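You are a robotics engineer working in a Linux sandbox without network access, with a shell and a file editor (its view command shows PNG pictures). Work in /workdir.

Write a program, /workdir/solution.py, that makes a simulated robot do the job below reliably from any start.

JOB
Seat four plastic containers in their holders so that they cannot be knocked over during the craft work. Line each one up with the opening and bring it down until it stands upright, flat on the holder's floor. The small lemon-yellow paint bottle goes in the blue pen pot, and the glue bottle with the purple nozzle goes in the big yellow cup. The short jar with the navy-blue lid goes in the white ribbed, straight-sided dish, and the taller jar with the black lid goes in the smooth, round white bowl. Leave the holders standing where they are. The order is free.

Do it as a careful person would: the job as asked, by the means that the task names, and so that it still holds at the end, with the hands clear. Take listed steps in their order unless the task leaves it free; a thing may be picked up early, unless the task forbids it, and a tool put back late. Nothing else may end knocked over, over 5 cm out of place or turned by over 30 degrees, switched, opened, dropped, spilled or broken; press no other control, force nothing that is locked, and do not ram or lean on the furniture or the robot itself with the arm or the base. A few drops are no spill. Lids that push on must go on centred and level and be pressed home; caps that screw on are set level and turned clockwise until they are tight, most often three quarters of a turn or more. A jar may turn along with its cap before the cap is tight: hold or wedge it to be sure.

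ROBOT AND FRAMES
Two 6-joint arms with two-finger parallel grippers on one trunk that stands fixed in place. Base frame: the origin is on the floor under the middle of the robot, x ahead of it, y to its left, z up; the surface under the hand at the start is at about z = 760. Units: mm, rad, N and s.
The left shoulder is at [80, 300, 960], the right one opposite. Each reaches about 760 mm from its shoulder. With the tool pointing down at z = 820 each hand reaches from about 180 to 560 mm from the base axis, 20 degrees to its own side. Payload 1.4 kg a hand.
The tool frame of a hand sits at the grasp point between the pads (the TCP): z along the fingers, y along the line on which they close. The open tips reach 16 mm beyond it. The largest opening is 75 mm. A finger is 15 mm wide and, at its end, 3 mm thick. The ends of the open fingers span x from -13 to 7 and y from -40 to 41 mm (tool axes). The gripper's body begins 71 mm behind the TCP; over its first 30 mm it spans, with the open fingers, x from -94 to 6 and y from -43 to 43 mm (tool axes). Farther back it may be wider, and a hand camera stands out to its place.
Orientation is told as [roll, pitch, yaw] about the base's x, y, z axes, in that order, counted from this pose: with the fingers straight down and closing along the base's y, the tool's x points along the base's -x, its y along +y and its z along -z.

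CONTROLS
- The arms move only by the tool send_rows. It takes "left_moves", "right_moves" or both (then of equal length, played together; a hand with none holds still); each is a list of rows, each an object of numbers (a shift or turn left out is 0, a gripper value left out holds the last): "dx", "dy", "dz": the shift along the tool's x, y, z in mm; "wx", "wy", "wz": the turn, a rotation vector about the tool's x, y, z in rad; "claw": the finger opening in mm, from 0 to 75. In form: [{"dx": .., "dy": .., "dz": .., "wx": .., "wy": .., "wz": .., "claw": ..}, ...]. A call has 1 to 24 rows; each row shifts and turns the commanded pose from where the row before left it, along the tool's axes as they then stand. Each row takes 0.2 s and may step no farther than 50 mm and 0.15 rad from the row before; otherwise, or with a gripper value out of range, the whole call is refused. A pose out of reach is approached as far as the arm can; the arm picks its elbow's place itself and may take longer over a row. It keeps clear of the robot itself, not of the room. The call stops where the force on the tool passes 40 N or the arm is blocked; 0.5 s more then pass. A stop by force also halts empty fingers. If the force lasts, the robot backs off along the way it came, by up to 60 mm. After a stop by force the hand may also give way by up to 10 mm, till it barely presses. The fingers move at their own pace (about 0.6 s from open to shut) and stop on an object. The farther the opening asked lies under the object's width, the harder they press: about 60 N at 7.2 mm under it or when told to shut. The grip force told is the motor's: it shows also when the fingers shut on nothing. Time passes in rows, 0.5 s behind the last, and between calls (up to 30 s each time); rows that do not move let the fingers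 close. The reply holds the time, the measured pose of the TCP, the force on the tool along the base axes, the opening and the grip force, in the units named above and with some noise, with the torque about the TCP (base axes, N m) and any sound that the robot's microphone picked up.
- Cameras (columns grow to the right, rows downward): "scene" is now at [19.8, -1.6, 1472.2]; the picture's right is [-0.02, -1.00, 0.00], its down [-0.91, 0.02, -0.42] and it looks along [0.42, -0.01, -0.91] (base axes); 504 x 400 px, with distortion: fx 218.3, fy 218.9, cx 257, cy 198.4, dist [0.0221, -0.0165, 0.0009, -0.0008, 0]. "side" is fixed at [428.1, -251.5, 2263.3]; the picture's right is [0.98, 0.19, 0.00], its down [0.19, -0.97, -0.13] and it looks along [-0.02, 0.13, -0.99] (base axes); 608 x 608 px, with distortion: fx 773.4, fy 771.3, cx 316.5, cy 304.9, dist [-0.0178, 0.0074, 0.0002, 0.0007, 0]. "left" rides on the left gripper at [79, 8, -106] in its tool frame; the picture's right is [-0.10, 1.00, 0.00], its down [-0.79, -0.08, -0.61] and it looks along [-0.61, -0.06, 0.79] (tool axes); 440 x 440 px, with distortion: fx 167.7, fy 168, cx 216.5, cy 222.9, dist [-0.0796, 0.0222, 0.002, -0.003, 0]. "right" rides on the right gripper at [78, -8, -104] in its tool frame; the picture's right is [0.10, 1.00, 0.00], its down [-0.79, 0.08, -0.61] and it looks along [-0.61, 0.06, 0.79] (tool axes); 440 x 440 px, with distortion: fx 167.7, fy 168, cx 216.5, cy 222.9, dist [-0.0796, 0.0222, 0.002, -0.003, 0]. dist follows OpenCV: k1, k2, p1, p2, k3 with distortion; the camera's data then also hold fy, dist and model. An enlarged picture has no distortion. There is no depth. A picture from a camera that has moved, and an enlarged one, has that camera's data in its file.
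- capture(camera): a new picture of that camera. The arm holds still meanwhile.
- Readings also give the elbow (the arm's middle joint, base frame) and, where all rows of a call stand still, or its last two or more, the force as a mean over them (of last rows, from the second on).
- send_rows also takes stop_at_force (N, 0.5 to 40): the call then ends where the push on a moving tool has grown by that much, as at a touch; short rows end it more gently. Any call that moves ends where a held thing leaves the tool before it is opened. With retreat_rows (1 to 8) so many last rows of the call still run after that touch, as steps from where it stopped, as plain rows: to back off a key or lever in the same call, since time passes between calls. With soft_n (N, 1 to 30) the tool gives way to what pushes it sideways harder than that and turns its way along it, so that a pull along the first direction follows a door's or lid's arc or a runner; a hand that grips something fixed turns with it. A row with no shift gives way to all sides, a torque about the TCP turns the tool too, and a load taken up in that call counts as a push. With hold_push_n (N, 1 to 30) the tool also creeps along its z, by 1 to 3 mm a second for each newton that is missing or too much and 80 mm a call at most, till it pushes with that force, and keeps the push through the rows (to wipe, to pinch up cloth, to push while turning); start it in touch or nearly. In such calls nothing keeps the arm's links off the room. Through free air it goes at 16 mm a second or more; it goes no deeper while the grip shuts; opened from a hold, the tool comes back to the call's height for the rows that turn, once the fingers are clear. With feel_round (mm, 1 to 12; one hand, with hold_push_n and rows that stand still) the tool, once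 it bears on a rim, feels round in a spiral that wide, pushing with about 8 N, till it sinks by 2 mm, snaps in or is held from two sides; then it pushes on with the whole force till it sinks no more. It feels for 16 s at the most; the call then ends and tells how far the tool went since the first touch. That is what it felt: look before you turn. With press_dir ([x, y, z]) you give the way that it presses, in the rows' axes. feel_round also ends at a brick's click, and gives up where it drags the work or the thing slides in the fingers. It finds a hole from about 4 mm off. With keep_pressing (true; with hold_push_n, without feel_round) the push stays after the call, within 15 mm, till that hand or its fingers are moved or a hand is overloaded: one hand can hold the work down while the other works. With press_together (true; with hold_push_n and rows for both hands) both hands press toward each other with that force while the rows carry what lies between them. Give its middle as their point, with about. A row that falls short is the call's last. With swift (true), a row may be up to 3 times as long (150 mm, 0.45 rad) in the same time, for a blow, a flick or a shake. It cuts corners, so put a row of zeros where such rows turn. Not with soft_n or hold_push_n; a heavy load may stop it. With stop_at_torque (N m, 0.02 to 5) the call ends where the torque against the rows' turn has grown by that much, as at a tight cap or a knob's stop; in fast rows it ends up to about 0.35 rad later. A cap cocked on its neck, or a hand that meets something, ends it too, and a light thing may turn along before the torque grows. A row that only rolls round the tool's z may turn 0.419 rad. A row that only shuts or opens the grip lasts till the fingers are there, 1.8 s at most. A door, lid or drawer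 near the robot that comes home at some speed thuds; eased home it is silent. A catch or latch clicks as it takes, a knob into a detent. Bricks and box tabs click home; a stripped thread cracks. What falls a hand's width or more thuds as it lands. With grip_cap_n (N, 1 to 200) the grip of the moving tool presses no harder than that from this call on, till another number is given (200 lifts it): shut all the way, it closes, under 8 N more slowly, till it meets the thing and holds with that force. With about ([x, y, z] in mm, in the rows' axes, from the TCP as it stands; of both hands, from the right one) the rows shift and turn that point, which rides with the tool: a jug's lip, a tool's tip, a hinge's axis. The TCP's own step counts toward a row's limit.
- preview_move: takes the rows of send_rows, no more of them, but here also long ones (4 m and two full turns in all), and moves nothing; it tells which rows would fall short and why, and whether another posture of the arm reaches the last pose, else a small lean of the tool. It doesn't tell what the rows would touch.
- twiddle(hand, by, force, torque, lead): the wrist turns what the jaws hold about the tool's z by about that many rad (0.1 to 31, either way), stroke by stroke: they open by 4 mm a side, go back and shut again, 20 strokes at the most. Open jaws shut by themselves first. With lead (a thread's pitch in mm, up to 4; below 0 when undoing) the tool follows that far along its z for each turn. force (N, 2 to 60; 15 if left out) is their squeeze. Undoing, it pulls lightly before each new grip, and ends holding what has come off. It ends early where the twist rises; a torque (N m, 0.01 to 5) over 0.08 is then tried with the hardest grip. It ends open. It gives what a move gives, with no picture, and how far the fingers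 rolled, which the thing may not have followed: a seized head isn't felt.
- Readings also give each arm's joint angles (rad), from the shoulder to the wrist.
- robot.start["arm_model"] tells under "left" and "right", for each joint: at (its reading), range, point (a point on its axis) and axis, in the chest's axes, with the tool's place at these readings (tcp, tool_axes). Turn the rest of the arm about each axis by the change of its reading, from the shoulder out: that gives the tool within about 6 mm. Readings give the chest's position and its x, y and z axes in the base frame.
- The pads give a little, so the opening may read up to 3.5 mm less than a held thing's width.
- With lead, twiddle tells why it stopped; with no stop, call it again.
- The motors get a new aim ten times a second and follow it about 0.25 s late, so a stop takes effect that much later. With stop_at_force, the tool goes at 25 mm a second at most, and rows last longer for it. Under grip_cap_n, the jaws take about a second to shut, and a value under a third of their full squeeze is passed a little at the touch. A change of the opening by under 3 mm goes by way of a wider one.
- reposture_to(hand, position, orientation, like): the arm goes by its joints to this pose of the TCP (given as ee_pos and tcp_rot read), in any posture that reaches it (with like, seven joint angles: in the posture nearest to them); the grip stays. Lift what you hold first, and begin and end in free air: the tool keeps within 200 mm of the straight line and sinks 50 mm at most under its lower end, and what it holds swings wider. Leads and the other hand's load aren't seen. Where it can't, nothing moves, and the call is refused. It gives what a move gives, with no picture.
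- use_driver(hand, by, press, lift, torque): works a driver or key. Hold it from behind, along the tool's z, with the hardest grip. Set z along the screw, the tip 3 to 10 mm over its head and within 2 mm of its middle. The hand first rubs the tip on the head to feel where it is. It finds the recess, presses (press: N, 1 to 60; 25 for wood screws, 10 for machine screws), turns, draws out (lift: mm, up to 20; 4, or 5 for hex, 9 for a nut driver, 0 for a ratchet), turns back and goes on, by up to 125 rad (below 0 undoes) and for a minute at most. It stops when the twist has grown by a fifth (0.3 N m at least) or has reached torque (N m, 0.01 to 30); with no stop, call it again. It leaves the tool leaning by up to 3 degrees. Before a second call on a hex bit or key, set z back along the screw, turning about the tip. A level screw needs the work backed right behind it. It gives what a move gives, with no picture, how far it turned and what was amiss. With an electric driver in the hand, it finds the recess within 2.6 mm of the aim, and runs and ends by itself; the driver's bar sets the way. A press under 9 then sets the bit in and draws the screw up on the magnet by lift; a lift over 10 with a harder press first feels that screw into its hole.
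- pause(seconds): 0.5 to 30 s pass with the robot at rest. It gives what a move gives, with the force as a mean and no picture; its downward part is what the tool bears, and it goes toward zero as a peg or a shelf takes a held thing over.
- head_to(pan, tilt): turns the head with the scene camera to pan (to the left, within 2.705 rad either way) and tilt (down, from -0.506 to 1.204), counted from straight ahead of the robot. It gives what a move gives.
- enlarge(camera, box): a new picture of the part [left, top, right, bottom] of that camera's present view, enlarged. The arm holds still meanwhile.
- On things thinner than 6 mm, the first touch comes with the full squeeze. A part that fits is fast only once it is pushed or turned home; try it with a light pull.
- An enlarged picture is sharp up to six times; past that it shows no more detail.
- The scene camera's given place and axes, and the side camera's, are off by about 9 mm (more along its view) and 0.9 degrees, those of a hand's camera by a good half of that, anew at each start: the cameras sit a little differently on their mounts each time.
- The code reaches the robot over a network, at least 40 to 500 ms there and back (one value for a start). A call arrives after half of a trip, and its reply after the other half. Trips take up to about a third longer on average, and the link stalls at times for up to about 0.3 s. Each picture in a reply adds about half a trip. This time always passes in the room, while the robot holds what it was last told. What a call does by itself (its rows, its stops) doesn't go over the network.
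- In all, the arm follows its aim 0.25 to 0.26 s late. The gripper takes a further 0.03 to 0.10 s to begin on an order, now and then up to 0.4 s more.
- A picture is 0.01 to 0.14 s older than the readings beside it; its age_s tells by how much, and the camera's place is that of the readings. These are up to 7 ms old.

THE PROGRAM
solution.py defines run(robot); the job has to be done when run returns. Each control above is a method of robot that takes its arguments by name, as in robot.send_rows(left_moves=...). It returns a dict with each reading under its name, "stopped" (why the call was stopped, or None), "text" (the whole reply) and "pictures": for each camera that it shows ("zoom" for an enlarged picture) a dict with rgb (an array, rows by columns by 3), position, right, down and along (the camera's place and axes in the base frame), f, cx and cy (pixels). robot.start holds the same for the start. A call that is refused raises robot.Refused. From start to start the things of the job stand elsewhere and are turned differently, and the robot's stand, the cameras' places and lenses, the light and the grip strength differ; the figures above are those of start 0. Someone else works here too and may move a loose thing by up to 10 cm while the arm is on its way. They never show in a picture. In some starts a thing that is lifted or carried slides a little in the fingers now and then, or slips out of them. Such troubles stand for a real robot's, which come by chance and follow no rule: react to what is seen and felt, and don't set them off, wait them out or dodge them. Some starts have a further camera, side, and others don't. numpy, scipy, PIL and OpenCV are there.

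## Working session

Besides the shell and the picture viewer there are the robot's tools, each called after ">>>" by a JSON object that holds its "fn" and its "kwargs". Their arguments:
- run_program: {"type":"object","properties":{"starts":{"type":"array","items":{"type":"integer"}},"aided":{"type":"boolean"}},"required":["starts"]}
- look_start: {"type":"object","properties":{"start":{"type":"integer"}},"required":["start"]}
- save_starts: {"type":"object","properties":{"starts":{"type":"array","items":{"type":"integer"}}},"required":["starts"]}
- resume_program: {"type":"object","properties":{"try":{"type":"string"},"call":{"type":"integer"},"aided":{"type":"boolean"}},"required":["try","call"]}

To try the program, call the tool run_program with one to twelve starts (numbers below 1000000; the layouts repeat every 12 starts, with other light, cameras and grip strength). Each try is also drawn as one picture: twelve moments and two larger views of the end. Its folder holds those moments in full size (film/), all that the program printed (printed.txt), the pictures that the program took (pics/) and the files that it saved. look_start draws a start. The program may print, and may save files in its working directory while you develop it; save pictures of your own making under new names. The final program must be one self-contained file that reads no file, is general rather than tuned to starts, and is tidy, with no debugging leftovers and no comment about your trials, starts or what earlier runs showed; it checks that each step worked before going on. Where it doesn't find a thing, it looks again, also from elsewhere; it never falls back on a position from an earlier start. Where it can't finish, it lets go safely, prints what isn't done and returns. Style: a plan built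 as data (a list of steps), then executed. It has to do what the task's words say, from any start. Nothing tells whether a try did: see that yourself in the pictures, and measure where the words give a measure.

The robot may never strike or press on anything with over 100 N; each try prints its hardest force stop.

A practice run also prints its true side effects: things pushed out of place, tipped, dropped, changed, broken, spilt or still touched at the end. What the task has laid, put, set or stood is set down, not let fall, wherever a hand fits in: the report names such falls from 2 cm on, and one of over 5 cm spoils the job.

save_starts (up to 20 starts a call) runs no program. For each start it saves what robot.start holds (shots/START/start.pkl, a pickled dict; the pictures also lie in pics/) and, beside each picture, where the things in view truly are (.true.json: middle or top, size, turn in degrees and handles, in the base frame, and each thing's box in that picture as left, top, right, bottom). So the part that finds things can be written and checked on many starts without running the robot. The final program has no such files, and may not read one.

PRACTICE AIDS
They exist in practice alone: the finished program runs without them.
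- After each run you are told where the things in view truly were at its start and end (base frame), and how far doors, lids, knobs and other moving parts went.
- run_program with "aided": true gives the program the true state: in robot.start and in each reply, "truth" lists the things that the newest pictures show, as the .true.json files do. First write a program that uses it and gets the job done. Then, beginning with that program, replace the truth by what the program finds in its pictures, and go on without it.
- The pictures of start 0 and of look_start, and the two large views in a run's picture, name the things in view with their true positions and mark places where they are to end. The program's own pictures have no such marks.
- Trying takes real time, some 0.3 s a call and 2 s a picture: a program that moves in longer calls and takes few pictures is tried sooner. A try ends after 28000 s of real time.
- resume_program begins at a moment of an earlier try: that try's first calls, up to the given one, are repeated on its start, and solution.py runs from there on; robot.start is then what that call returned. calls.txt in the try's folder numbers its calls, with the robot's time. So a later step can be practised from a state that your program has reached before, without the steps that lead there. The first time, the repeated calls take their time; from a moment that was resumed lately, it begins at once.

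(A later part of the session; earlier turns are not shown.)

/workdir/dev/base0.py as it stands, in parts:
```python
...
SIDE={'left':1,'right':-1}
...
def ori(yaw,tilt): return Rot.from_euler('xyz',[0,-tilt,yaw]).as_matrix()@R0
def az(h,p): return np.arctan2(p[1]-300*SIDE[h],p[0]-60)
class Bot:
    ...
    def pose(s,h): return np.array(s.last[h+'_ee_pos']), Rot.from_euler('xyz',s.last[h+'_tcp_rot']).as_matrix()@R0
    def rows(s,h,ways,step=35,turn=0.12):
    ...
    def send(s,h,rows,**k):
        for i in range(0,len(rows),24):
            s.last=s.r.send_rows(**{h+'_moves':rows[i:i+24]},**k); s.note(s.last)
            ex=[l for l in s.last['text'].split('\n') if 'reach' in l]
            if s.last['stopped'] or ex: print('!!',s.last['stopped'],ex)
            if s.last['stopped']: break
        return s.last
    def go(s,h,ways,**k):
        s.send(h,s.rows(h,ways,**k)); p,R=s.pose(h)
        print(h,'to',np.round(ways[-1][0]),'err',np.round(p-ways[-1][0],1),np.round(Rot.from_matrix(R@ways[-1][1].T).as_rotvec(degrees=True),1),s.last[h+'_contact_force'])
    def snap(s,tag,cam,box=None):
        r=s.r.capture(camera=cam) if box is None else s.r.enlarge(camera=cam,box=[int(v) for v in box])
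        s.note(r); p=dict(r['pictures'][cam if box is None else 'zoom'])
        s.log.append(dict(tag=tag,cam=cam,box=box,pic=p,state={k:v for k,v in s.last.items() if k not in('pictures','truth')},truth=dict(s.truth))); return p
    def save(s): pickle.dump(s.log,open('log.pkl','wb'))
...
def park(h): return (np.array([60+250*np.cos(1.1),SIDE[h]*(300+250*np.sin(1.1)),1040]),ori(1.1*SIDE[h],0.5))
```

>>> {"fn": "run_program", "kwargs": {"starts": [3,6], "aided": true}}

```text
start 3: the program ran to its end; ended at 128 s after 94 calls; force stops 0; side effects: none; picture: runs/003_start3/film.png
truly, at the start (base frame, mm): paint bottle middle [441.0, 8.0, 806.0], turned -36.0 degrees; pen pot middle [592.0, -109.0, 809.0], turned 48.0 degrees; blue paint jar middle [480.0, 130.0, 788.0], turned -90.0 degrees; mixing dish middle [624.0, 110.0, 783.0], turned -127.0 degrees; glue bottle middle [573.0, -228.0, 847.0], turned -148.0 degrees; yellow cup middle [549.0, -379.0, 835.0], turned -173.0 degrees; black paint jar middle [481.0, 395.0, 804.0], turned -51.0 degrees; bead bowl middle [487.0, 269.0, 785.0], turned -175.0 degrees; black paint lid middle [481.0, 395.0, 845.0], turned -51.0 degrees; blue paint lid middle [480.0, 130.0, 813.0], turned -90.0 degrees; bottle cap middle [441.0, 8.0, 848.0], turned -36.0 degrees; small wooden heart middle [729.0, 410.0, 763.0], turned -80.0 degrees; pine plaque middle [780.0, 270.0, 766.0], turned -90.0 degrees; wooden star middle [793.0, 476.0, 763.0], turned -70.0 degrees
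truly, at the end (base frame, mm): paint bottle middle [441.0, 8.0, 806.0], turned -36.0 degrees; pen pot middle [592.0, -109.0, 809.0], turned 48.0 degrees; blue paint jar middle [480.0, 130.0, 788.0], turned -90.0 degrees; mixing dish middle [624.0, 110.0, 783.0], turned -127.0 degrees; glue bottle middle [573.0, -228.0, 847.0], turned -148.0 degrees; yellow cup middle [549.0, -379.0, 835.0], turned -173.0 degrees; black paint jar middle [481.0, 395.0, 804.0], turned -51.0 degrees; bead bowl middle [487.0, 269.0, 785.0], turned -175.0 degrees; black paint lid middle [481.0, 395.0, 845.0], turned -51.0 degrees
 -0.4] [ 0.3  0.5 -0.4] [4.6, 0.1, 2.3]
right to [ 549. -379.  956.] err [-5.7 -0.1  5.2] [ 0.  -0.4 -0. ] [-0.6, 1.4, 0.0]
right to [ 517. -374. 1020.] err [ 4.   1.  -7.5] [-0.2 -0.1  0.1] [-1.3, -1.2, -3.4]
right to [ 380. -100. 1010.] err [-0.2  0.6  3.5] [ 0.2 -0.8  0.4] [2.7, 2.0, 0.5]
right to [ 380. -100. 1010.] err [-1.4 -1.5  0.7] [-0.5  0.  -0.6] [-3.8, -1.1, -2.8]
!! None ['right hand out of reach, approached as far as the arm can: row 23 (row 23: joint 4 at its end (1 is at the shoulder); short by 2.0 mm and 0.105 rad)']
right to [ 380. -100. 1010.] err [ 1.1 -0.9 -0.2] [ 0.7 -3.7 14.2] [-0.3, -0.7, 0.0]
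right to [ 173. -523. 1040.] err [-0.1 -3.3  2.9] [-0.5  0.4 -0.3] [1.8, -1.1, 0.8]
left to [ 450.  142. 1020.] err [-4.   0.4 -1. ] [ 0.2  0.3 -0.4] [-4.6, 2.1, -2.9]
left to [444. 144. 892.] err [ 5.7 -2.   5.1] [-0.3 -0.9 -0.2] [0.3, -0.9, 2.4]
left to [480. 130. 861.] err [-3.4  2.4 -4.3] [0.3 0.4 0. ] [-7.7, 2.5, 0.7]
left to [ 450.  142. 1020.] err [ 2.3  0.4 -6.8] [0.1 0.4 0.2] [-0.8, 1.7, -3.5]
left to [ 594.  120. 1020.] err [-0.9 -0.9 13.7] [-0.2 -0.9 -0.1] [-11.3, 3.8, -5.6]
left to [587. 122. 882.] err [ 3.8 -0.5  6.9] [-0.3 -0.9  0.2] [-3.7, 0.2, 1.5]
left to [624. 110. 851.] err [-3.5  1.1 -6.9] [0.2 0.5 0.1] [-9.0, 3.0, -1.0]
left to [ 594.  120. 1020.] err [  3.2  -1.1 -11.2] [0.3 1.2 0.1] [-6.6, 2.7, -4.0]
left to [ 450.  388. 1020.] err [0.8 0.8 2.9] [ 0.1 -0.3 -0.1] [6.3, 0.0, 3.4]
left to [443. 387. 924.] err [-1.7 -0.3  7.4] [ 0.3 -0.9 -0.2] [0.7, 0.8, 2.4]
left to [481. 395. 893.] err [-5.5  0.2 -6.4] [-0.4  1.   0.1] [-7.0, -1.9, 0.3]
left to [ 450.  388. 1020.] err [ 3.6 -0.1 -7.8] [-0.3  0.4 -0. ] [-3.2, 0.6, -4.0]
left to [ 455.  271. 1020.] err [1.7 1.7 1.6] [-0.  -0.3  0.3] [0.2, -0.6, -1.3]
left to [449. 272. 886.] err [ 1.3 -0.9  7.9] [ 0.2 -0.8 -0. ] [2.3, 1.0, 2.3]
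left to [487. 269. 855.] err [-4.2  0.7 -1. ] [ 0.2  0.3 -0. ] [-7.3, 0.1, 0.3]
left to [ 455.  271. 1020.] err [ 3.6  0.1 -8.5] [-0.1  0.5  0. ] [-1.1, -1.1, -3.3]
left to [ 380.  100. 1010.] err [-1.1  2.1  5. ] [-0.3 -0.6 -0.4] [-0.3, 1.9, -1.3]
left to [ 380.  100. 1010.] err [-0.7 -2.4  1.4] [ 0.6 -0.3  0.6] [-5.8, 0.9, -3.3]
!! None ['left hand out of reach, approached as far as the arm can: row 23 (row 23: joint 4 at its end (1 is at the shoulder); short by 2.0 mm and 0.105 rad)']
left to [ 380.  100. 1010.] err [-1.   0.8 -1.3] [ -0.5  -3.  -14.2] [-3.5, 1.7, -1.3]
left to [ 173.  523. 1040.] err [-1.1  1.6 -1.5] [0.3 0.1 0.6] [1.6, 1.2, 1.6]

start 6: the program ran to its end; ended at 102 s after 95 calls; force stops 0; side effects: none; picture: runs/003_start6/film.png
truly, at the start (base frame, mm): paint bottle middle [427.0, 44.0, 806.0], turned 130.0 degrees; pen pot middle [600.0, -157.0, 809.0], turned -52.0 degrees; blue paint jar middle [480.0, 130.0, 788.0], turned -90.0 degrees; mixing dish middle [623.0, 125.0, 783.0], turned -76.0 degrees; glue bottle middle [468.0, -115.0, 847.0], turned -45.0 degrees; yellow cup middle [530.0, -317.0, 835.0], turned -18.0 degrees; black paint jar middle [442.0, 307.0, 804.0], turned 46.0 degrees; bead bowl middle [603.0, 360.0, 785.0], turned 51.0 degrees; black paint lid middle [442.0, 307.0, 845.0], turned 46.0 degrees; blue paint lid middle [480.0, 130.0, 813.0], turned -90.0 degrees; bottle cap middle [427.0, 44.0, 848.0], turned 130.0 degrees; small wooden heart middle [729.0, 410.0, 763.0], turned -80.0 degrees; pine plaque middle [780.0, 270.0, 766.0], turned -90.0 degrees; wooden star middle [793.0, 476.0, 763.0], turned -70.0 degrees
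truly, at the end (base frame, mm): paint bottle middle [427.0, 44.0, 806.0], turned 130.0 degrees; pen pot middle [600.0, -157.0, 809.0], turned -52.0 degrees; blue paint jar middle [480.0, 130.0, 788.0], turned -90.0 degrees; mixing dish middle [623.0, 125.0, 783.0], turned -76.0 degrees; glue bottle middle [468.0, -115.0, 847.0], turned -45.0 degrees; yellow cup middle [491.0, -268.0, 835.0], turned -16.0 degrees; black paint jar middle [442.0, 307.0, 804.0], turned 46.0 degrees; bead bowl middle [603.0, 360.0, 785.0], turned 51.0 degrees; black paint lid middle [442.0, 307.0, 845.0], turned 46.0 degrees
3  0.3] [4.4, -1.0, 3.0]
right to [ 530. -317.  956.] err [-5.6  2.1 -7.5] [-0.1  0.9 -0. ] [-2.0, -1.2, 0.2]
right to [ 498. -316. 1020.] err [ 4.3  0.1 -5.4] [-0.1  0.  -0.2] [2.1, -0.5, -1.0]
right to [ 380. -100. 1010.] err [2.9 2.7 4.7] [ 0.2 -0.4  0.4] [3.5, 1.5, 3.4]
right to [ 380. -100. 1010.] err [-4.2 -3.   0.3] [-0.4 -0.1 -0.8] [-6.6, -0.9, -4.1]
!! None ['right hand out of reach, approached as far as the arm can: row 23 (row 23: joint 4 at its end (1 is at the shoulder); short by 1.0 mm and 0.105 rad)']
right to [ 380. -100. 1010.] err [-1.  -2.   0.2] [-0.1 -3.4 14.7] [-3.9, -2.1, -3.3]
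right to [ 173. -523. 1040.] err [-2.2 -0.1 -1.9] [ 0.1  0.  -0.7] [4.2, -2.8, 3.9]
left to [ 450.  142. 1020.] err [-3.2  0.6 -0.8] [0.3 0.2 0.2] [-4.0, 2.6, -2.4]
left to [444. 144. 892.] err [ 6.1 -3.4  5.7] [-0.4 -0.7 -0.2] [-2.6, -0.1, 1.3]
left to [480. 130. 861.] err [-5.9  0.9 -3.9] [ 0.2  0.5 -0.2] [-3.2, 0.8, 1.7]
left to [ 450.  142. 1020.] err [ 2.4 -0.3 -7.4] [ 0.3  0.6 -0.1] [-1.1, -0.5, -4.5]
left to [ 592.  135. 1020.] err [-1.8 -0.7 10.6] [-0.3 -1.3 -0.1] [-11.9, 2.4, -4.9]
left to [586. 136. 882.] err [ 3.7 -0.3  8.8] [-0.1 -0.6  0.2] [-5.7, 1.0, 2.4]
left to [623. 125. 851.] err [-3.5  2.3 -5.6] [0.1 0.7 0.2] [-10.8, 2.8, 0.9]
left to [ 592.  135. 1020.] err [  3.6   0.6 -11.9] [0.2 0.8 0.1] [-4.1, 1.3, -3.0]
left to [ 410.  306. 1020.] err [ 2.7 -1.9  7.1] [-0.1 -0.9 -0.4] [2.8, -1.1, 2.8]
left to [403. 306. 924.] err [-1.6  1.   2.7] [-0.2 -0.4 -0. ] [-0.3, -2.3, 2.3]
left to [442. 307. 893.] err [-7.6  0.2 -5. ] [-0.2  1.1  0. ] [-6.3, -0.3, -0.8]
left to [ 410.  306. 1020.] err [ 4.1  1.2 -7. ] [0.2 0.6 0.1] [-0.4, 0.1, -3.4]
left to [ 571.  356. 1020.] err [-3.7 -1.6  9.8] [ 0.2 -1.2 -0.2] [-9.4, -1.8, -4.4]
left to [565. 356. 886.] err [ 2.  -0.1  3.1] [ 0.  -0.2 -0. ] [0.8, -1.1, 2.2]
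left to [603. 360. 855.] err [-3.2 -1.1 -0.8] [0.  0.4 0.1] [-9.0, -1.3, 0.5]
left to [ 571.  356. 1020.] err [  4.3   0.2 -12.6] [-0.2  1.4 -0.1] [-2.1, -1.5, -3.1]
left to [ 380.  100. 1010.] err [ 1.6 -1.7  5. ] [ 0.1 -1.  -0. ] [4.6, -1.8, 1.9]
left to [ 380.  100. 1010.] err [-2.1  2.4 -0.7] [ 0.2 -0.5  0.6] [-6.8, 0.6, -4.2]
!! None ['left hand out of reach, approached as far as the arm can: row 23 (row 23: joint 4 at its end (1 is at the shoulder); short by 1.0 mm and 0.105 rad)']
left to [ 380.  100. 1010.] err [-1.   2.8 -0.6] [ -0.1  -3.5 -14.4] [-6.1, 4.5, -3.4]
left to [ 173.  523. 1040.] err [-1.9 -1.7 -1.5] [-0.2  0.4  0.7] [3.7, 2.6, 3.6]
```

```bash
cd /workdir; cat > dev/mont.py <<'E'
import numpy as np,cv2
def mont(ims,n,path,w=None):
    H=max(i.shape[0] for i in ims);W=max(i.shape[1] for i in ims)
    ims=[np.pad(i,((0,H-i.shape[0]),(0,W-i.shape[1]),(0,0))) for i in ims]
    while len(ims)%n: ims.append(np.zeros_like(ims[0]))
    m=np.vstack([np.hstack(ims[i:i+n]) for i in range(0,len(ims),n)])
    if w: m=cv2.resize(m,(w,int(w*m.shape[0]/m.shape[1])),interpolation=cv2.INTER_AREA)
    cv2.imwrite(path,m[...,::-1])
E
PYTHONPATH=dev python3 -c "
import pickle
from mont import *
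L=pickle.load(open('runs/003_start3/log.pkl','rb'))
h=[l['pic']['rgb'] for l in L if l['cam']!='scene' and l['tag']!='fingers']
mont(h[1::3][:4]+h[2::3][:4]+h[1::3][4:]+h[2::3][4:],4,'v/a.png')
mont([l['pic']['rgb'] for l in L if l['tag'].endswith(' scene') or l['tag'] in('hand','fingers')],4,'v/b.png',1760)
"
```

```text
Traceback (most recent call last):
  File "<string>", line 3, in <module>
    from mont import *
  File "/workdir/dev/mont.py", line 1, in <module>
    import numpy as np,cv2
ModuleNotFoundError: No module named 'cv2'
```

View /workdir/v/a.png

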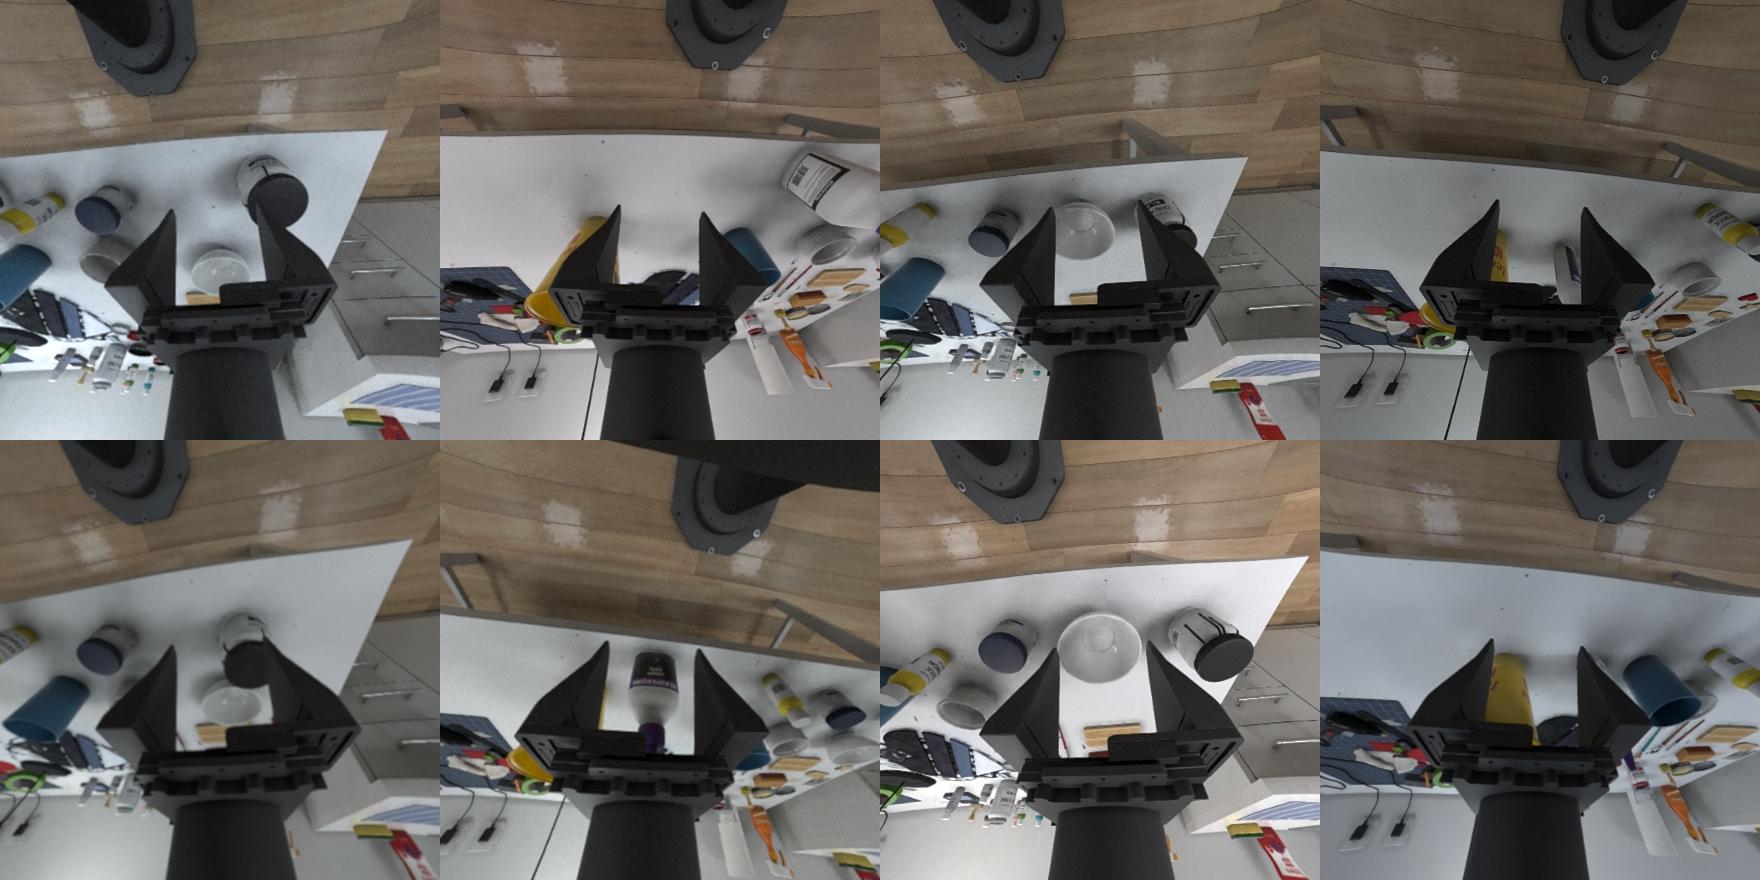

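View /workdir/v/b.png

```text
The path /workdir/v/b.png does not exist. Please provide a valid path.
```

```bash
cd /workdir/dev; python3 -c "
import pickle
from mont import *
L=pickle.load(open('../runs/003_start3/log.pkl','rb'))
h=[l['pic']['rgb'][::-1,::-1] for l in L if l['cam']!='scene' and l['tag']!='fingers']
mont(h[1::3][:4]+h[2::3][:4]+h[1::3][4:]+h[2::3][4:],4,'../v/a.png')
mont([l['pic']['rgb'] for l in L if l['tag'].endswith(' scene') or l['tag'] in('hand','fingers')],4,'../v/b.png',1760)
"
```

```text
(no output)
```

View /workdir/v/a.png

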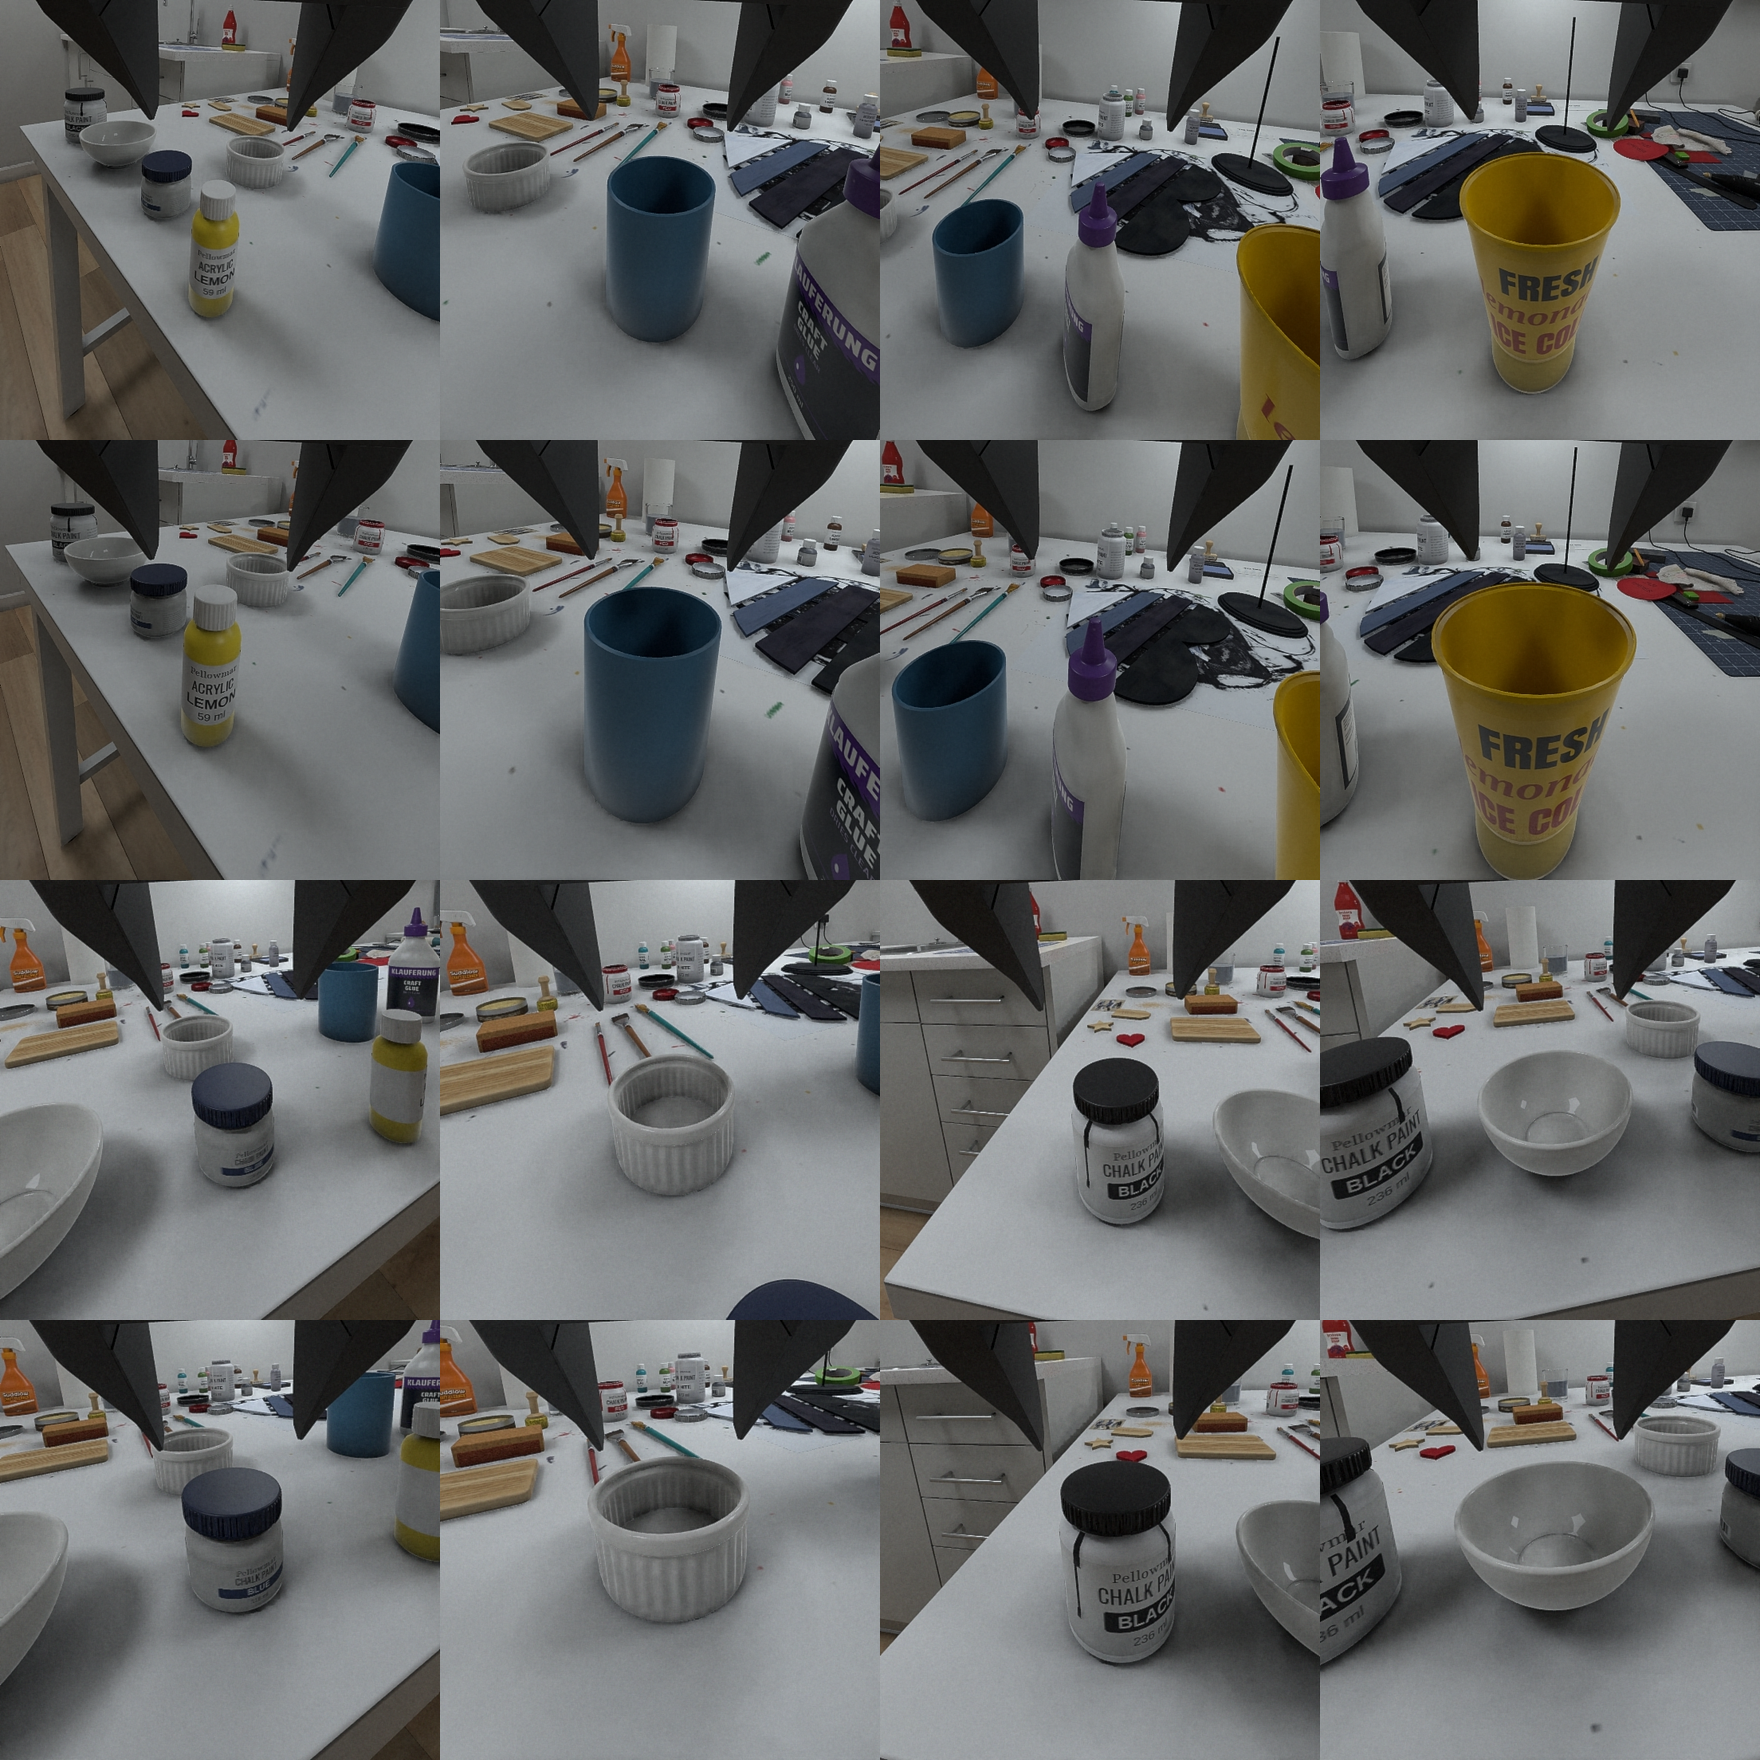

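View /workdir/v/b.png

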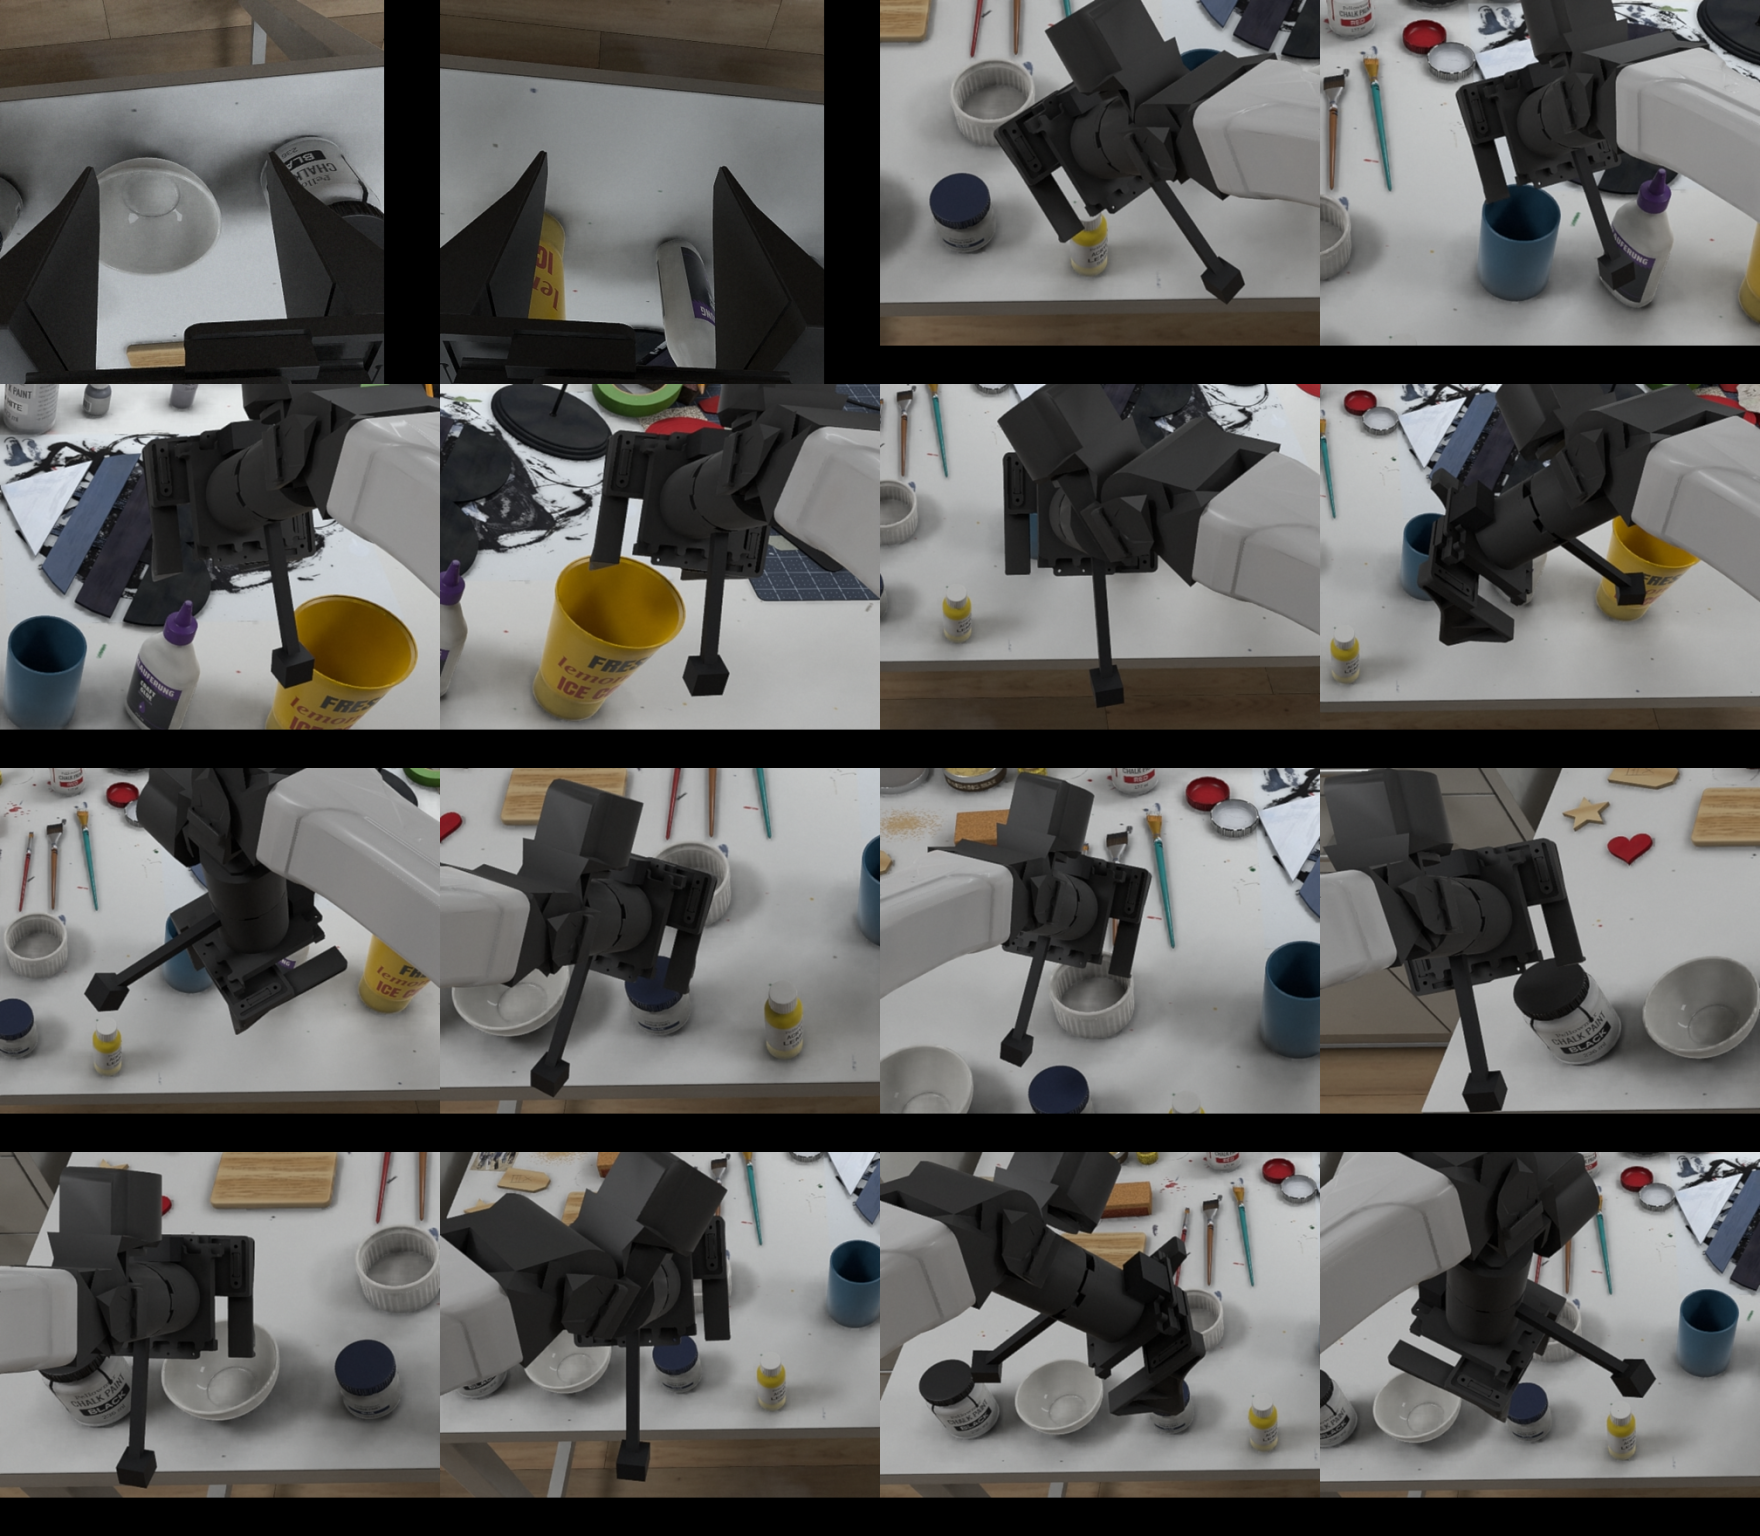

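```bash
cd /workdir; cat dev/base0.py > solution.py; cat >> solution.py <<'E'
def run(robot):
    b=Bot(robot)
    for h in SIDE:
        p,R=b.pose(h); b.go(h,[(p+[-10,0,110],R),(p+[-30,0,150],ori(0,0.3)),(p+[60,0,200],ori(0,1.1))])
        for o in [75,55,30,10,75]:
            b.send(h,[{'claw':o}]); print(b.last[h+'_opening'])
            b.snap('fingers',h,[90,100,350,360])
        b.snap('tips',h,[145,150,295,300])
    b.go('right',[([330,-150,1040],ori(1.4,0.9))])
    for yaw,t in [(0,0.7),(-1.0,0.3)]:
        b.go('left',[([380,70,980],ori(yaw,t))])
        b.snap('side','right',[90,60,350,320])
    b.go('right',[([300,-130,900],ori(1.4,0.9))]) if False else None
    b.go('left',[([380,70,900],ori(0,0.7))])
    b.snap('side','right',[110,30,330,250])
    b.go('right',[park('right')])
    h='left'; q=np.array([560,200,920.]);R=ori(az(h,q),0.7)
    b.go(h,[(q+[0,0,60],R)])
    for i in range(5): b.go(h,[(q,R)])
    for d in [(0,0,-3)]*4+[(0,0,3)]*5+[(2,0,0)]*4+[(-2,0,0)]*5+[(0,2,0)]*4+[(0,-2,0)]*5+[(0,0,0)]*3:
        p,Q=b.pose(h); b.send(h,b.rows(h,[(p+d,Q)])); p,Q=b.pose(h)
        print(d,np.round(p-q,1),np.round(Rot.from_matrix(Q@R.T).as_rotvec(degrees=True),1),b.last[h+'_contact_force'])
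    b.save()
    print('.\n'*800)
E
```

```text
(no output)
```

>>> {"fn": "run_program", "kwargs": {"starts": [9], "aided": true}}

```text
start 9: the program ran to its end; ended at 62 s after 68 calls; force stops 0; side effects: none; picture: runs/004_start9/film.png
truly, at the start (base frame, mm): paint bottle middle [454.0, 39.0, 806.0], turned 167.0 degrees; pen pot middle [503.0, -84.0, 809.0], turned -159.0 degrees; blue paint jar middle [430.0, 180.0, 788.0], turned -90.0 degrees; mixing dish middle [561.0, 43.0, 783.0], turned 91.0 degrees; glue bottle middle [497.0, -193.0, 847.0], turned 52.0 degrees; yellow cup middle [514.0, -344.0, 835.0], turned -111.0 degrees; black paint jar middle [440.0, 444.0, 804.0], turned 134.0 degrees; bead bowl middle [444.0, 302.0, 785.0], turned 101.0 degrees; blue paint lid middle [430.0, 180.0, 813.0], turned -90.0 degrees; black paint lid middle [440.0, 444.0, 845.0], turned 134.0 degrees; bottle cap middle [454.0, 39.0, 848.0], turned 167.0 degrees; small wooden heart middle [679.0, 460.0, 763.0], turned -80.0 degrees; pine plaque middle [730.0, 320.0, 766.0], turned -90.0 degrees; fine brush middle [749.0, 191.0, 764.0], turned -2.0 degrees; wooden star middle [743.0, 526.0, 763.0], turned -70.0 degrees; wide brush middle [760.0, 146.0, 765.0], turned 2.0 degrees
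truly, at the end (base frame, mm): paint bottle middle [454.0, 39.0, 806.0], turned 167.0 degrees; pen pot middle [503.0, -84.0, 809.0], turned -159.0 degrees; blue paint jar middle [430.0, 180.0, 788.0], turned -90.0 degrees; mixing dish middle [561.0, 43.0, 783.0], turned 91.0 degrees; glue bottle middle [497.0, -193.0, 847.0], turned 52.0 degrees; yellow cup middle [514.0, -344.0, 835.0], turned -111.0 degrees; black paint jar middle [440.0, 444.0, 804.0], turned 134.0 degrees; bead bowl middle [444.0, 302.0, 785.0], turned 101.0 degrees; blue paint lid middle [430.0, 180.0, 813.0], turned -90.0 degrees; bottle cap middle [454.0, 39.0, 848.0], turned 167.0 degrees; fine brush middle [749.0, 191.0, 764.0], turned -2.0 degrees; pine plaque middle [730.0, 320.0, 766.0], turned -90.0 degrees; wide brush middle [760.0, 146.0, 765.0], turned 2.0 degrees; black paint lid middle [440.0, 444.0, 845.0], turned 134.0 degrees; teal flat brush middle [779.0, 89.0, 764.0], turned 7.0 degrees; small wooden heart middle [679.0, 460.0, 763.0], turned -80.0 degrees
-0.1  0.7 -0.1] [4.1, -1.6, 1.2]
(-2, 0, 0) [-0.1 -0.1 -5.7] [ 0.1  1.3 -0.1] [5.2, -0.7, 0.6]
(-2, 0, 0) [-1.7  0.  -5.5] [ 0.1  1.3 -0.1] [5.8, -1.3, -0.4]
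(0, 2, 0) [-2.2  1.6 -6.5] [ 0.1  1.4 -0.1] [6.3, -1.8, -0.1]
(0, 2, 0) [-2.   2.9 -6.5] [-0.   1.5  0.1] [5.7, -0.1, -1.2]
(0, 2, 0) [-2.4  5.2 -5.2] [-0.1  1.5  0.1] [4.5, -1.6, 0.4]
(0, 2, 0) [-2.4  6.8 -5.6] [-0.1  1.5  0.1] [5.6, -1.9, 0.5]
(0, -2, 0) [-2.5  5.9 -5.1] [-0.1  1.4  0. ] [7.0, -1.5, 0.2]
(0, -2, 0) [-2.3  4.8 -5.2] [-0.1  1.4 -0.1] [3.0, -0.3, -1.0]
(0, -2, 0) [-2.4  3.8 -5.2] [-0.1  1.4 -0.1] [1.9, -0.3, -1.4]
(0, -2, 0) [-3.   1.6 -5.3] [-0.2  1.4 -0.2] [0.8, -0.2, -1.2]
(0, -2, 0) [-3.7 -1.4 -5.2] [-0.3  1.4 -0.3] [0.9, 1.4, -1.2]
(0, 0, 0) [-3.7 -1.5 -5.1] [-0.3  1.4 -0.3] [0.7, 0.7, 0.0]
(0, 0, 0) [-3.7 -1.5 -5.1] [-0.3  1.4 -0.3] [0.6, -0.6, 0.0]
(0, 0, 0) [-3.7 -1.5 -5. ] [-0.3  1.4 -0.3] [1.4, 0.6, -0.3]
.
.
.
.
.
.
.
.
.
.
.
.
.
.
.
.
.
.
.
.
.
.
.
.
.
.
.
.
.
.
.
.
.
.
.
.
.
.
.
.
.
.
.
.
.
.
.
.
.
.
.
.
.
.
.
.
.
.
.
.
.
.
.
.
.
.
.
.
.
.
.
.
.
.
.
.
.
.
.
.
.
.
.
.
.
.
.
.
.
.
.
.
.
.
.
.
.
.
.
.
.
.
.
.
.
.
.
.
.
.
.
.
.
.
.
.
.
.
.
.
.
.
.
.
.
.
.
.
.
.
.
.
.
.
.
.
.
.
.
.
.
.
.
.
.
.
.
.
.
.
.
.
.
.
.
.
.
.
.
.
.
.
.
.
.
.
.
.
.
.
.
.
.
.
.
.
.
.
.
.
.
.
.
.
.
.
.
.
.
.
.
.
.
.
.
.
.
.
.
.
.
.
.
.
.
.
.
.
.
.
.
.
.
.
.
.
.
.
.
.
.
.
.
.
.
.
.
.
.
.
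.
.
.
.
.
.
.
.
.
.
.
.
.
.
.
.
.
.
.
.
.
.
.
.
.
.
.
.
.
.
.
.
.
.
.
.
.
.
.
.
.
.
.
.
.
.
.
.
.
.
.
.
.
.
.
.
.
.
.
.
.
.
.
.
.
.
.
.
.
.
.
.
.
.
.
.
.
.
.
.
.
.
.
.
.
.
.
.
.
.
.
.
.
.
.
.
.
.
.
.
.
.
.
.
.
.
.
.
.
.
.
.
.
.
.
.
.
.
.
.
.
.
.
.
.
.
.
.
.
.
.
.
.
.
.
.
.
.
.
.
.
.
.
.
.
.
.
.
.
.
.
.
.
.
.
.
.
.
.
.
.
.
.
.
.
.
.
.
.
.
.
.
.
.
.
.
.
.
.
.
.
.
.
.
.
.
.
.
.
.
.
.
.
.
.
.
.
.
.
.
.
.
.
.
.
.
.
.
.
.
.
.
.
.
.
.
.
.
.
.
.
.
.
.
.
.
.
.
.
.
.
.
.
.
.
.
.
.
.
.
.
.
.
.
.
.
.
.
.
.
.
.
.
.
.
.
.
.
.
.
.
.
.
.
.
.
.
.
.
.
.
.
.
.
.
.
.
.
.
.
.
.
.
.
.
.
.
.
.
.
.
.
.
.
.
.
.
.
.
.
.
.
.
.
.
.
.
.
.
.
.
.
.
.
.
.
.
.
.
.
.
.
.
.
.
.
.
.
.
.
.
.
.
.
.
.
.
.
.
.
.
.
.
.
.
.
.
.
.
.
.
.
.
.
.
.
.
.
.
.
.
.
.
.
.
.
.
.
.
.
.
.
.
.
.
.
.
.
.
.
.
.
.
.
.
.
.
.
.
.
.
.
.
.
.
.
.
.
.
.
.
.
.
.
.
.
.
.
.
.
.
.
.
.
.
.
.
.
.
.
.
.
.
.
.
.
.
.
.
.
.
.
.
.
.
.
.
.
.
.
.
.
.
.
.
.
.
.
.
.
.
.
.
.
.
.
.
.
.
.
.
.
.
.
.
.
.
.
.
.
.
.
.
.
.
.
.
.
.
.
.
.
.
.
.
.
.
.
.
.
.
.
.
.
.
.
.
.
.
.
.
.
.
.
.
.
.
.
.
.
.
.
.
.
.
.
.
.
.
.
.
.
.
.
.
.
.
.
.
.
.
.
.
.
.
.
.
.
.
.
.
.
.
.
.
.
.
.
.
.
.
.
.
.
.
.
.
.
.
.
.
.
.
.
.
.
.
.
.
.
```

```bash
cd /workdir/dev; grep -v '^\.$' ../runs/004_start9/printed.txt; python3 -c "
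import pickle
from mont import *
L=pickle.load(open('../runs/004_start9/log.pkl','rb'))
g=lambda a:(255*(a/255.)**0.55).astype('uint8')
f=[g(l['pic']['rgb']) for l in L if l['tag']=='fingers']
mont([f[0],f[2],f[5]]+[g(l['pic']['rgb'][::-1,::-1]) for l in L if l['tag']=='side'],3,'../v/a.png')
"
```

```text
left to [ 458.  302. 1086.] err [ 1.2 -0.5 -1.6] [0.2 0.9 0. ] [2.4, -0.7, 0.8]
75.0
54.9
30.0
10.1
74.5
right to [ 457. -303. 1084.] err [ 0.2  1.1 -0.9] [-0.2  0.5 -0.1] [5.3, -1.5, 3.4]
75.0
54.9
30.0
10.1
74.9
right to [ 330 -150 1040] err [-0.7 -2.3 -1.4] [-0.1 -0.1 -0.7] [-3.3, 0.9, -3.8]
left to [380  70 980] err [-0.2  1.5  1.1] [-0.3 -0.2 -0.4] [-2.5, 2.8, -1.8]
left to [380  70 980] err [-0.4 -1.9  2.2] [ 0.  -0.6  0.7] [-5.2, 3.2, -2.2]
left to [380  70 900] err [ 0.5 -0.1 -1.4] [ 0.   0.7 -0.4] [2.7, -2.4, 0.9]
right to [ 173. -523. 1040.] err [ 6.8  1.  -2.6] [ 0.1 -0.2  1.4] [-0.2, 3.1, -4.8]
left to [560. 200. 980.] err [-2.4  1.1  4. ] [-0.  -0.7  0.4] [-7.8, 1.6, -2.0]
left to [560. 200. 920.] err [1.6 0.3 3.9] [-0.2 -0.2  0.2] [-3.7, 0.9, 2.1]
left to [560. 200. 920.] err [ 0.   0.  -1.5] [ 0.2  0.1 -0.2] [-6.1, 0.5, -0.7]
left to [560. 200. 920.] err [ 0.  -0.3 -1.3] [ 0.2  0.1 -0.1] [-2.9, 1.2, -0.5]
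left to [560. 200. 920.] err [ 0.  -0.1 -1.2] [ 0.2  0.1 -0.1] [-1.4, 0.3, 0.6]
left to [560. 200. 920.] err [ 0.1  0.  -1.2] [-0.1  0.1 -0.1] [-3.0, 0.3, -0.1]
(0, 0, -3) [ 0.2  0.3 -1.4] [-0.1  0.1 -0.1] [-1.4, -0.1, 1.8]
(0, 0, -3) [ 1.2 -0.6 -1.4] [-0.2 -0.1 -0.1] [-0.7, -0.3, 2.0]
(0, 0, -3) [ 1.4 -0.5 -4.2] [-0.2 -0.1 -0.1] [-0.5, -0.3, 1.9]
(0, 0, -3) [ 0.7 -0.5 -7.8] [-0.2 -0.1 -0.1] [-0.4, -0.1, 3.1]
(0, 0, 3) [ 0.7 -0.4 -7.6] [-0.2 -0.1 -0.1] [-1.2, 0.6, 0.8]
(0, 0, 3) [-0.8 -0.1 -8.4] [-0.1  0.3 -0.1] [-2.5, 0.8, -1.0]
(0, 0, 3) [-1.   0.3 -7.3] [-0.   0.5 -0.1] [-4.0, 1.4, -0.5]
(0, 0, 3) [-1.1  0.  -5.6] [-0.   0.7 -0.1] [-4.0, 0.3, -1.5]
(0, 0, 3) [-1.2  0.1 -4.2] [ 0.   0.8 -0.1] [-3.1, 0.4, -1.7]
(2, 0, 0) [ 0.8  0.  -0.8] [-0.1  0.4 -0.1] [-3.8, 0.4, -2.2]
(2, 0, 0) [2.7 0.  2.3] [-0.2  0.2 -0.1] [-4.6, 0.4, -1.1]
(2, 0, 0) [ 5.3 -0.6  3.9] [-0.1 -0.  -0. ] [-5.5, 1.0, 0.1]
(2, 0, 0) [ 7.  -0.5  3.3] [-0.2 -0.  -0.1] [-5.0, 0.5, -1.2]
(-2, 0, 0) [ 7.  -0.7  3.5] [-0.1 -0.  -0. ] [-1.5, -1.1, -0.6]
(-2, 0, 0) [ 6.1 -0.8  2.1] [-0.2  0.  -0. ] [2.6, -1.4, 1.2]
(-2, 0, 0) [ 2.8  0.1 -1.6] [-0.1  0.7 -0.1] [4.1, -1.6, 1.2]
(-2, 0, 0) [-0.1 -0.1 -5.7] [ 0.1  1.3 -0.1] [5.2, -0.7, 0.6]
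(-2, 0, 0) [-1.7  0.  -5.5] [ 0.1  1.3 -0.1] [5.8, -1.3, -0.4]
(0, 2, 0) [-2.2  1.6 -6.5] [ 0.1  1.4 -0.1] [6.3, -1.8, -0.1]
(0, 2, 0) [-2.   2.9 -6.5] [-0.   1.5  0.1] [5.7, -0.1, -1.2]
(0, 2, 0) [-2.4  5.2 -5.2] [-0.1  1.5  0.1] [4.5, -1.6, 0.4]
(0, 2, 0) [-2.4  6.8 -5.6] [-0.1  1.5  0.1] [5.6, -1.9, 0.5]
(0, -2, 0) [-2.5  5.9 -5.1] [-0.1  1.4  0. ] [7.0, -1.5, 0.2]
(0, -2, 0) [-2.3  4.8 -5.2] [-0.1  1.4 -0.1] [3.0, -0.3, -1.0]
(0, -2, 0) [-2.4  3.8 -5.2] [-0.1  1.4 -0.1] [1.9, -0.3, -1.4]
(0, -2, 0) [-3.   1.6 -5.3] [-0.2  1.4 -0.2] [0.8, -0.2, -1.2]
(0, -2, 0) [-3.7 -1.4 -5.2] [-0.3  1.4 -0.3] [0.9, 1.4, -1.2]
(0, 0, 0) [-3.7 -1.5 -5.1] [-0.3  1.4 -0.3] [0.7, 0.7, 0.0]
(0, 0, 0) [-3.7 -1.5 -5.1] [-0.3  1.4 -0.3] [0.6, -0.6, 0.0]
(0, 0, 0) [-3.7 -1.5 -5. ] [-0.3  1.4 -0.3] [1.4, 0.6, -0.3]
```

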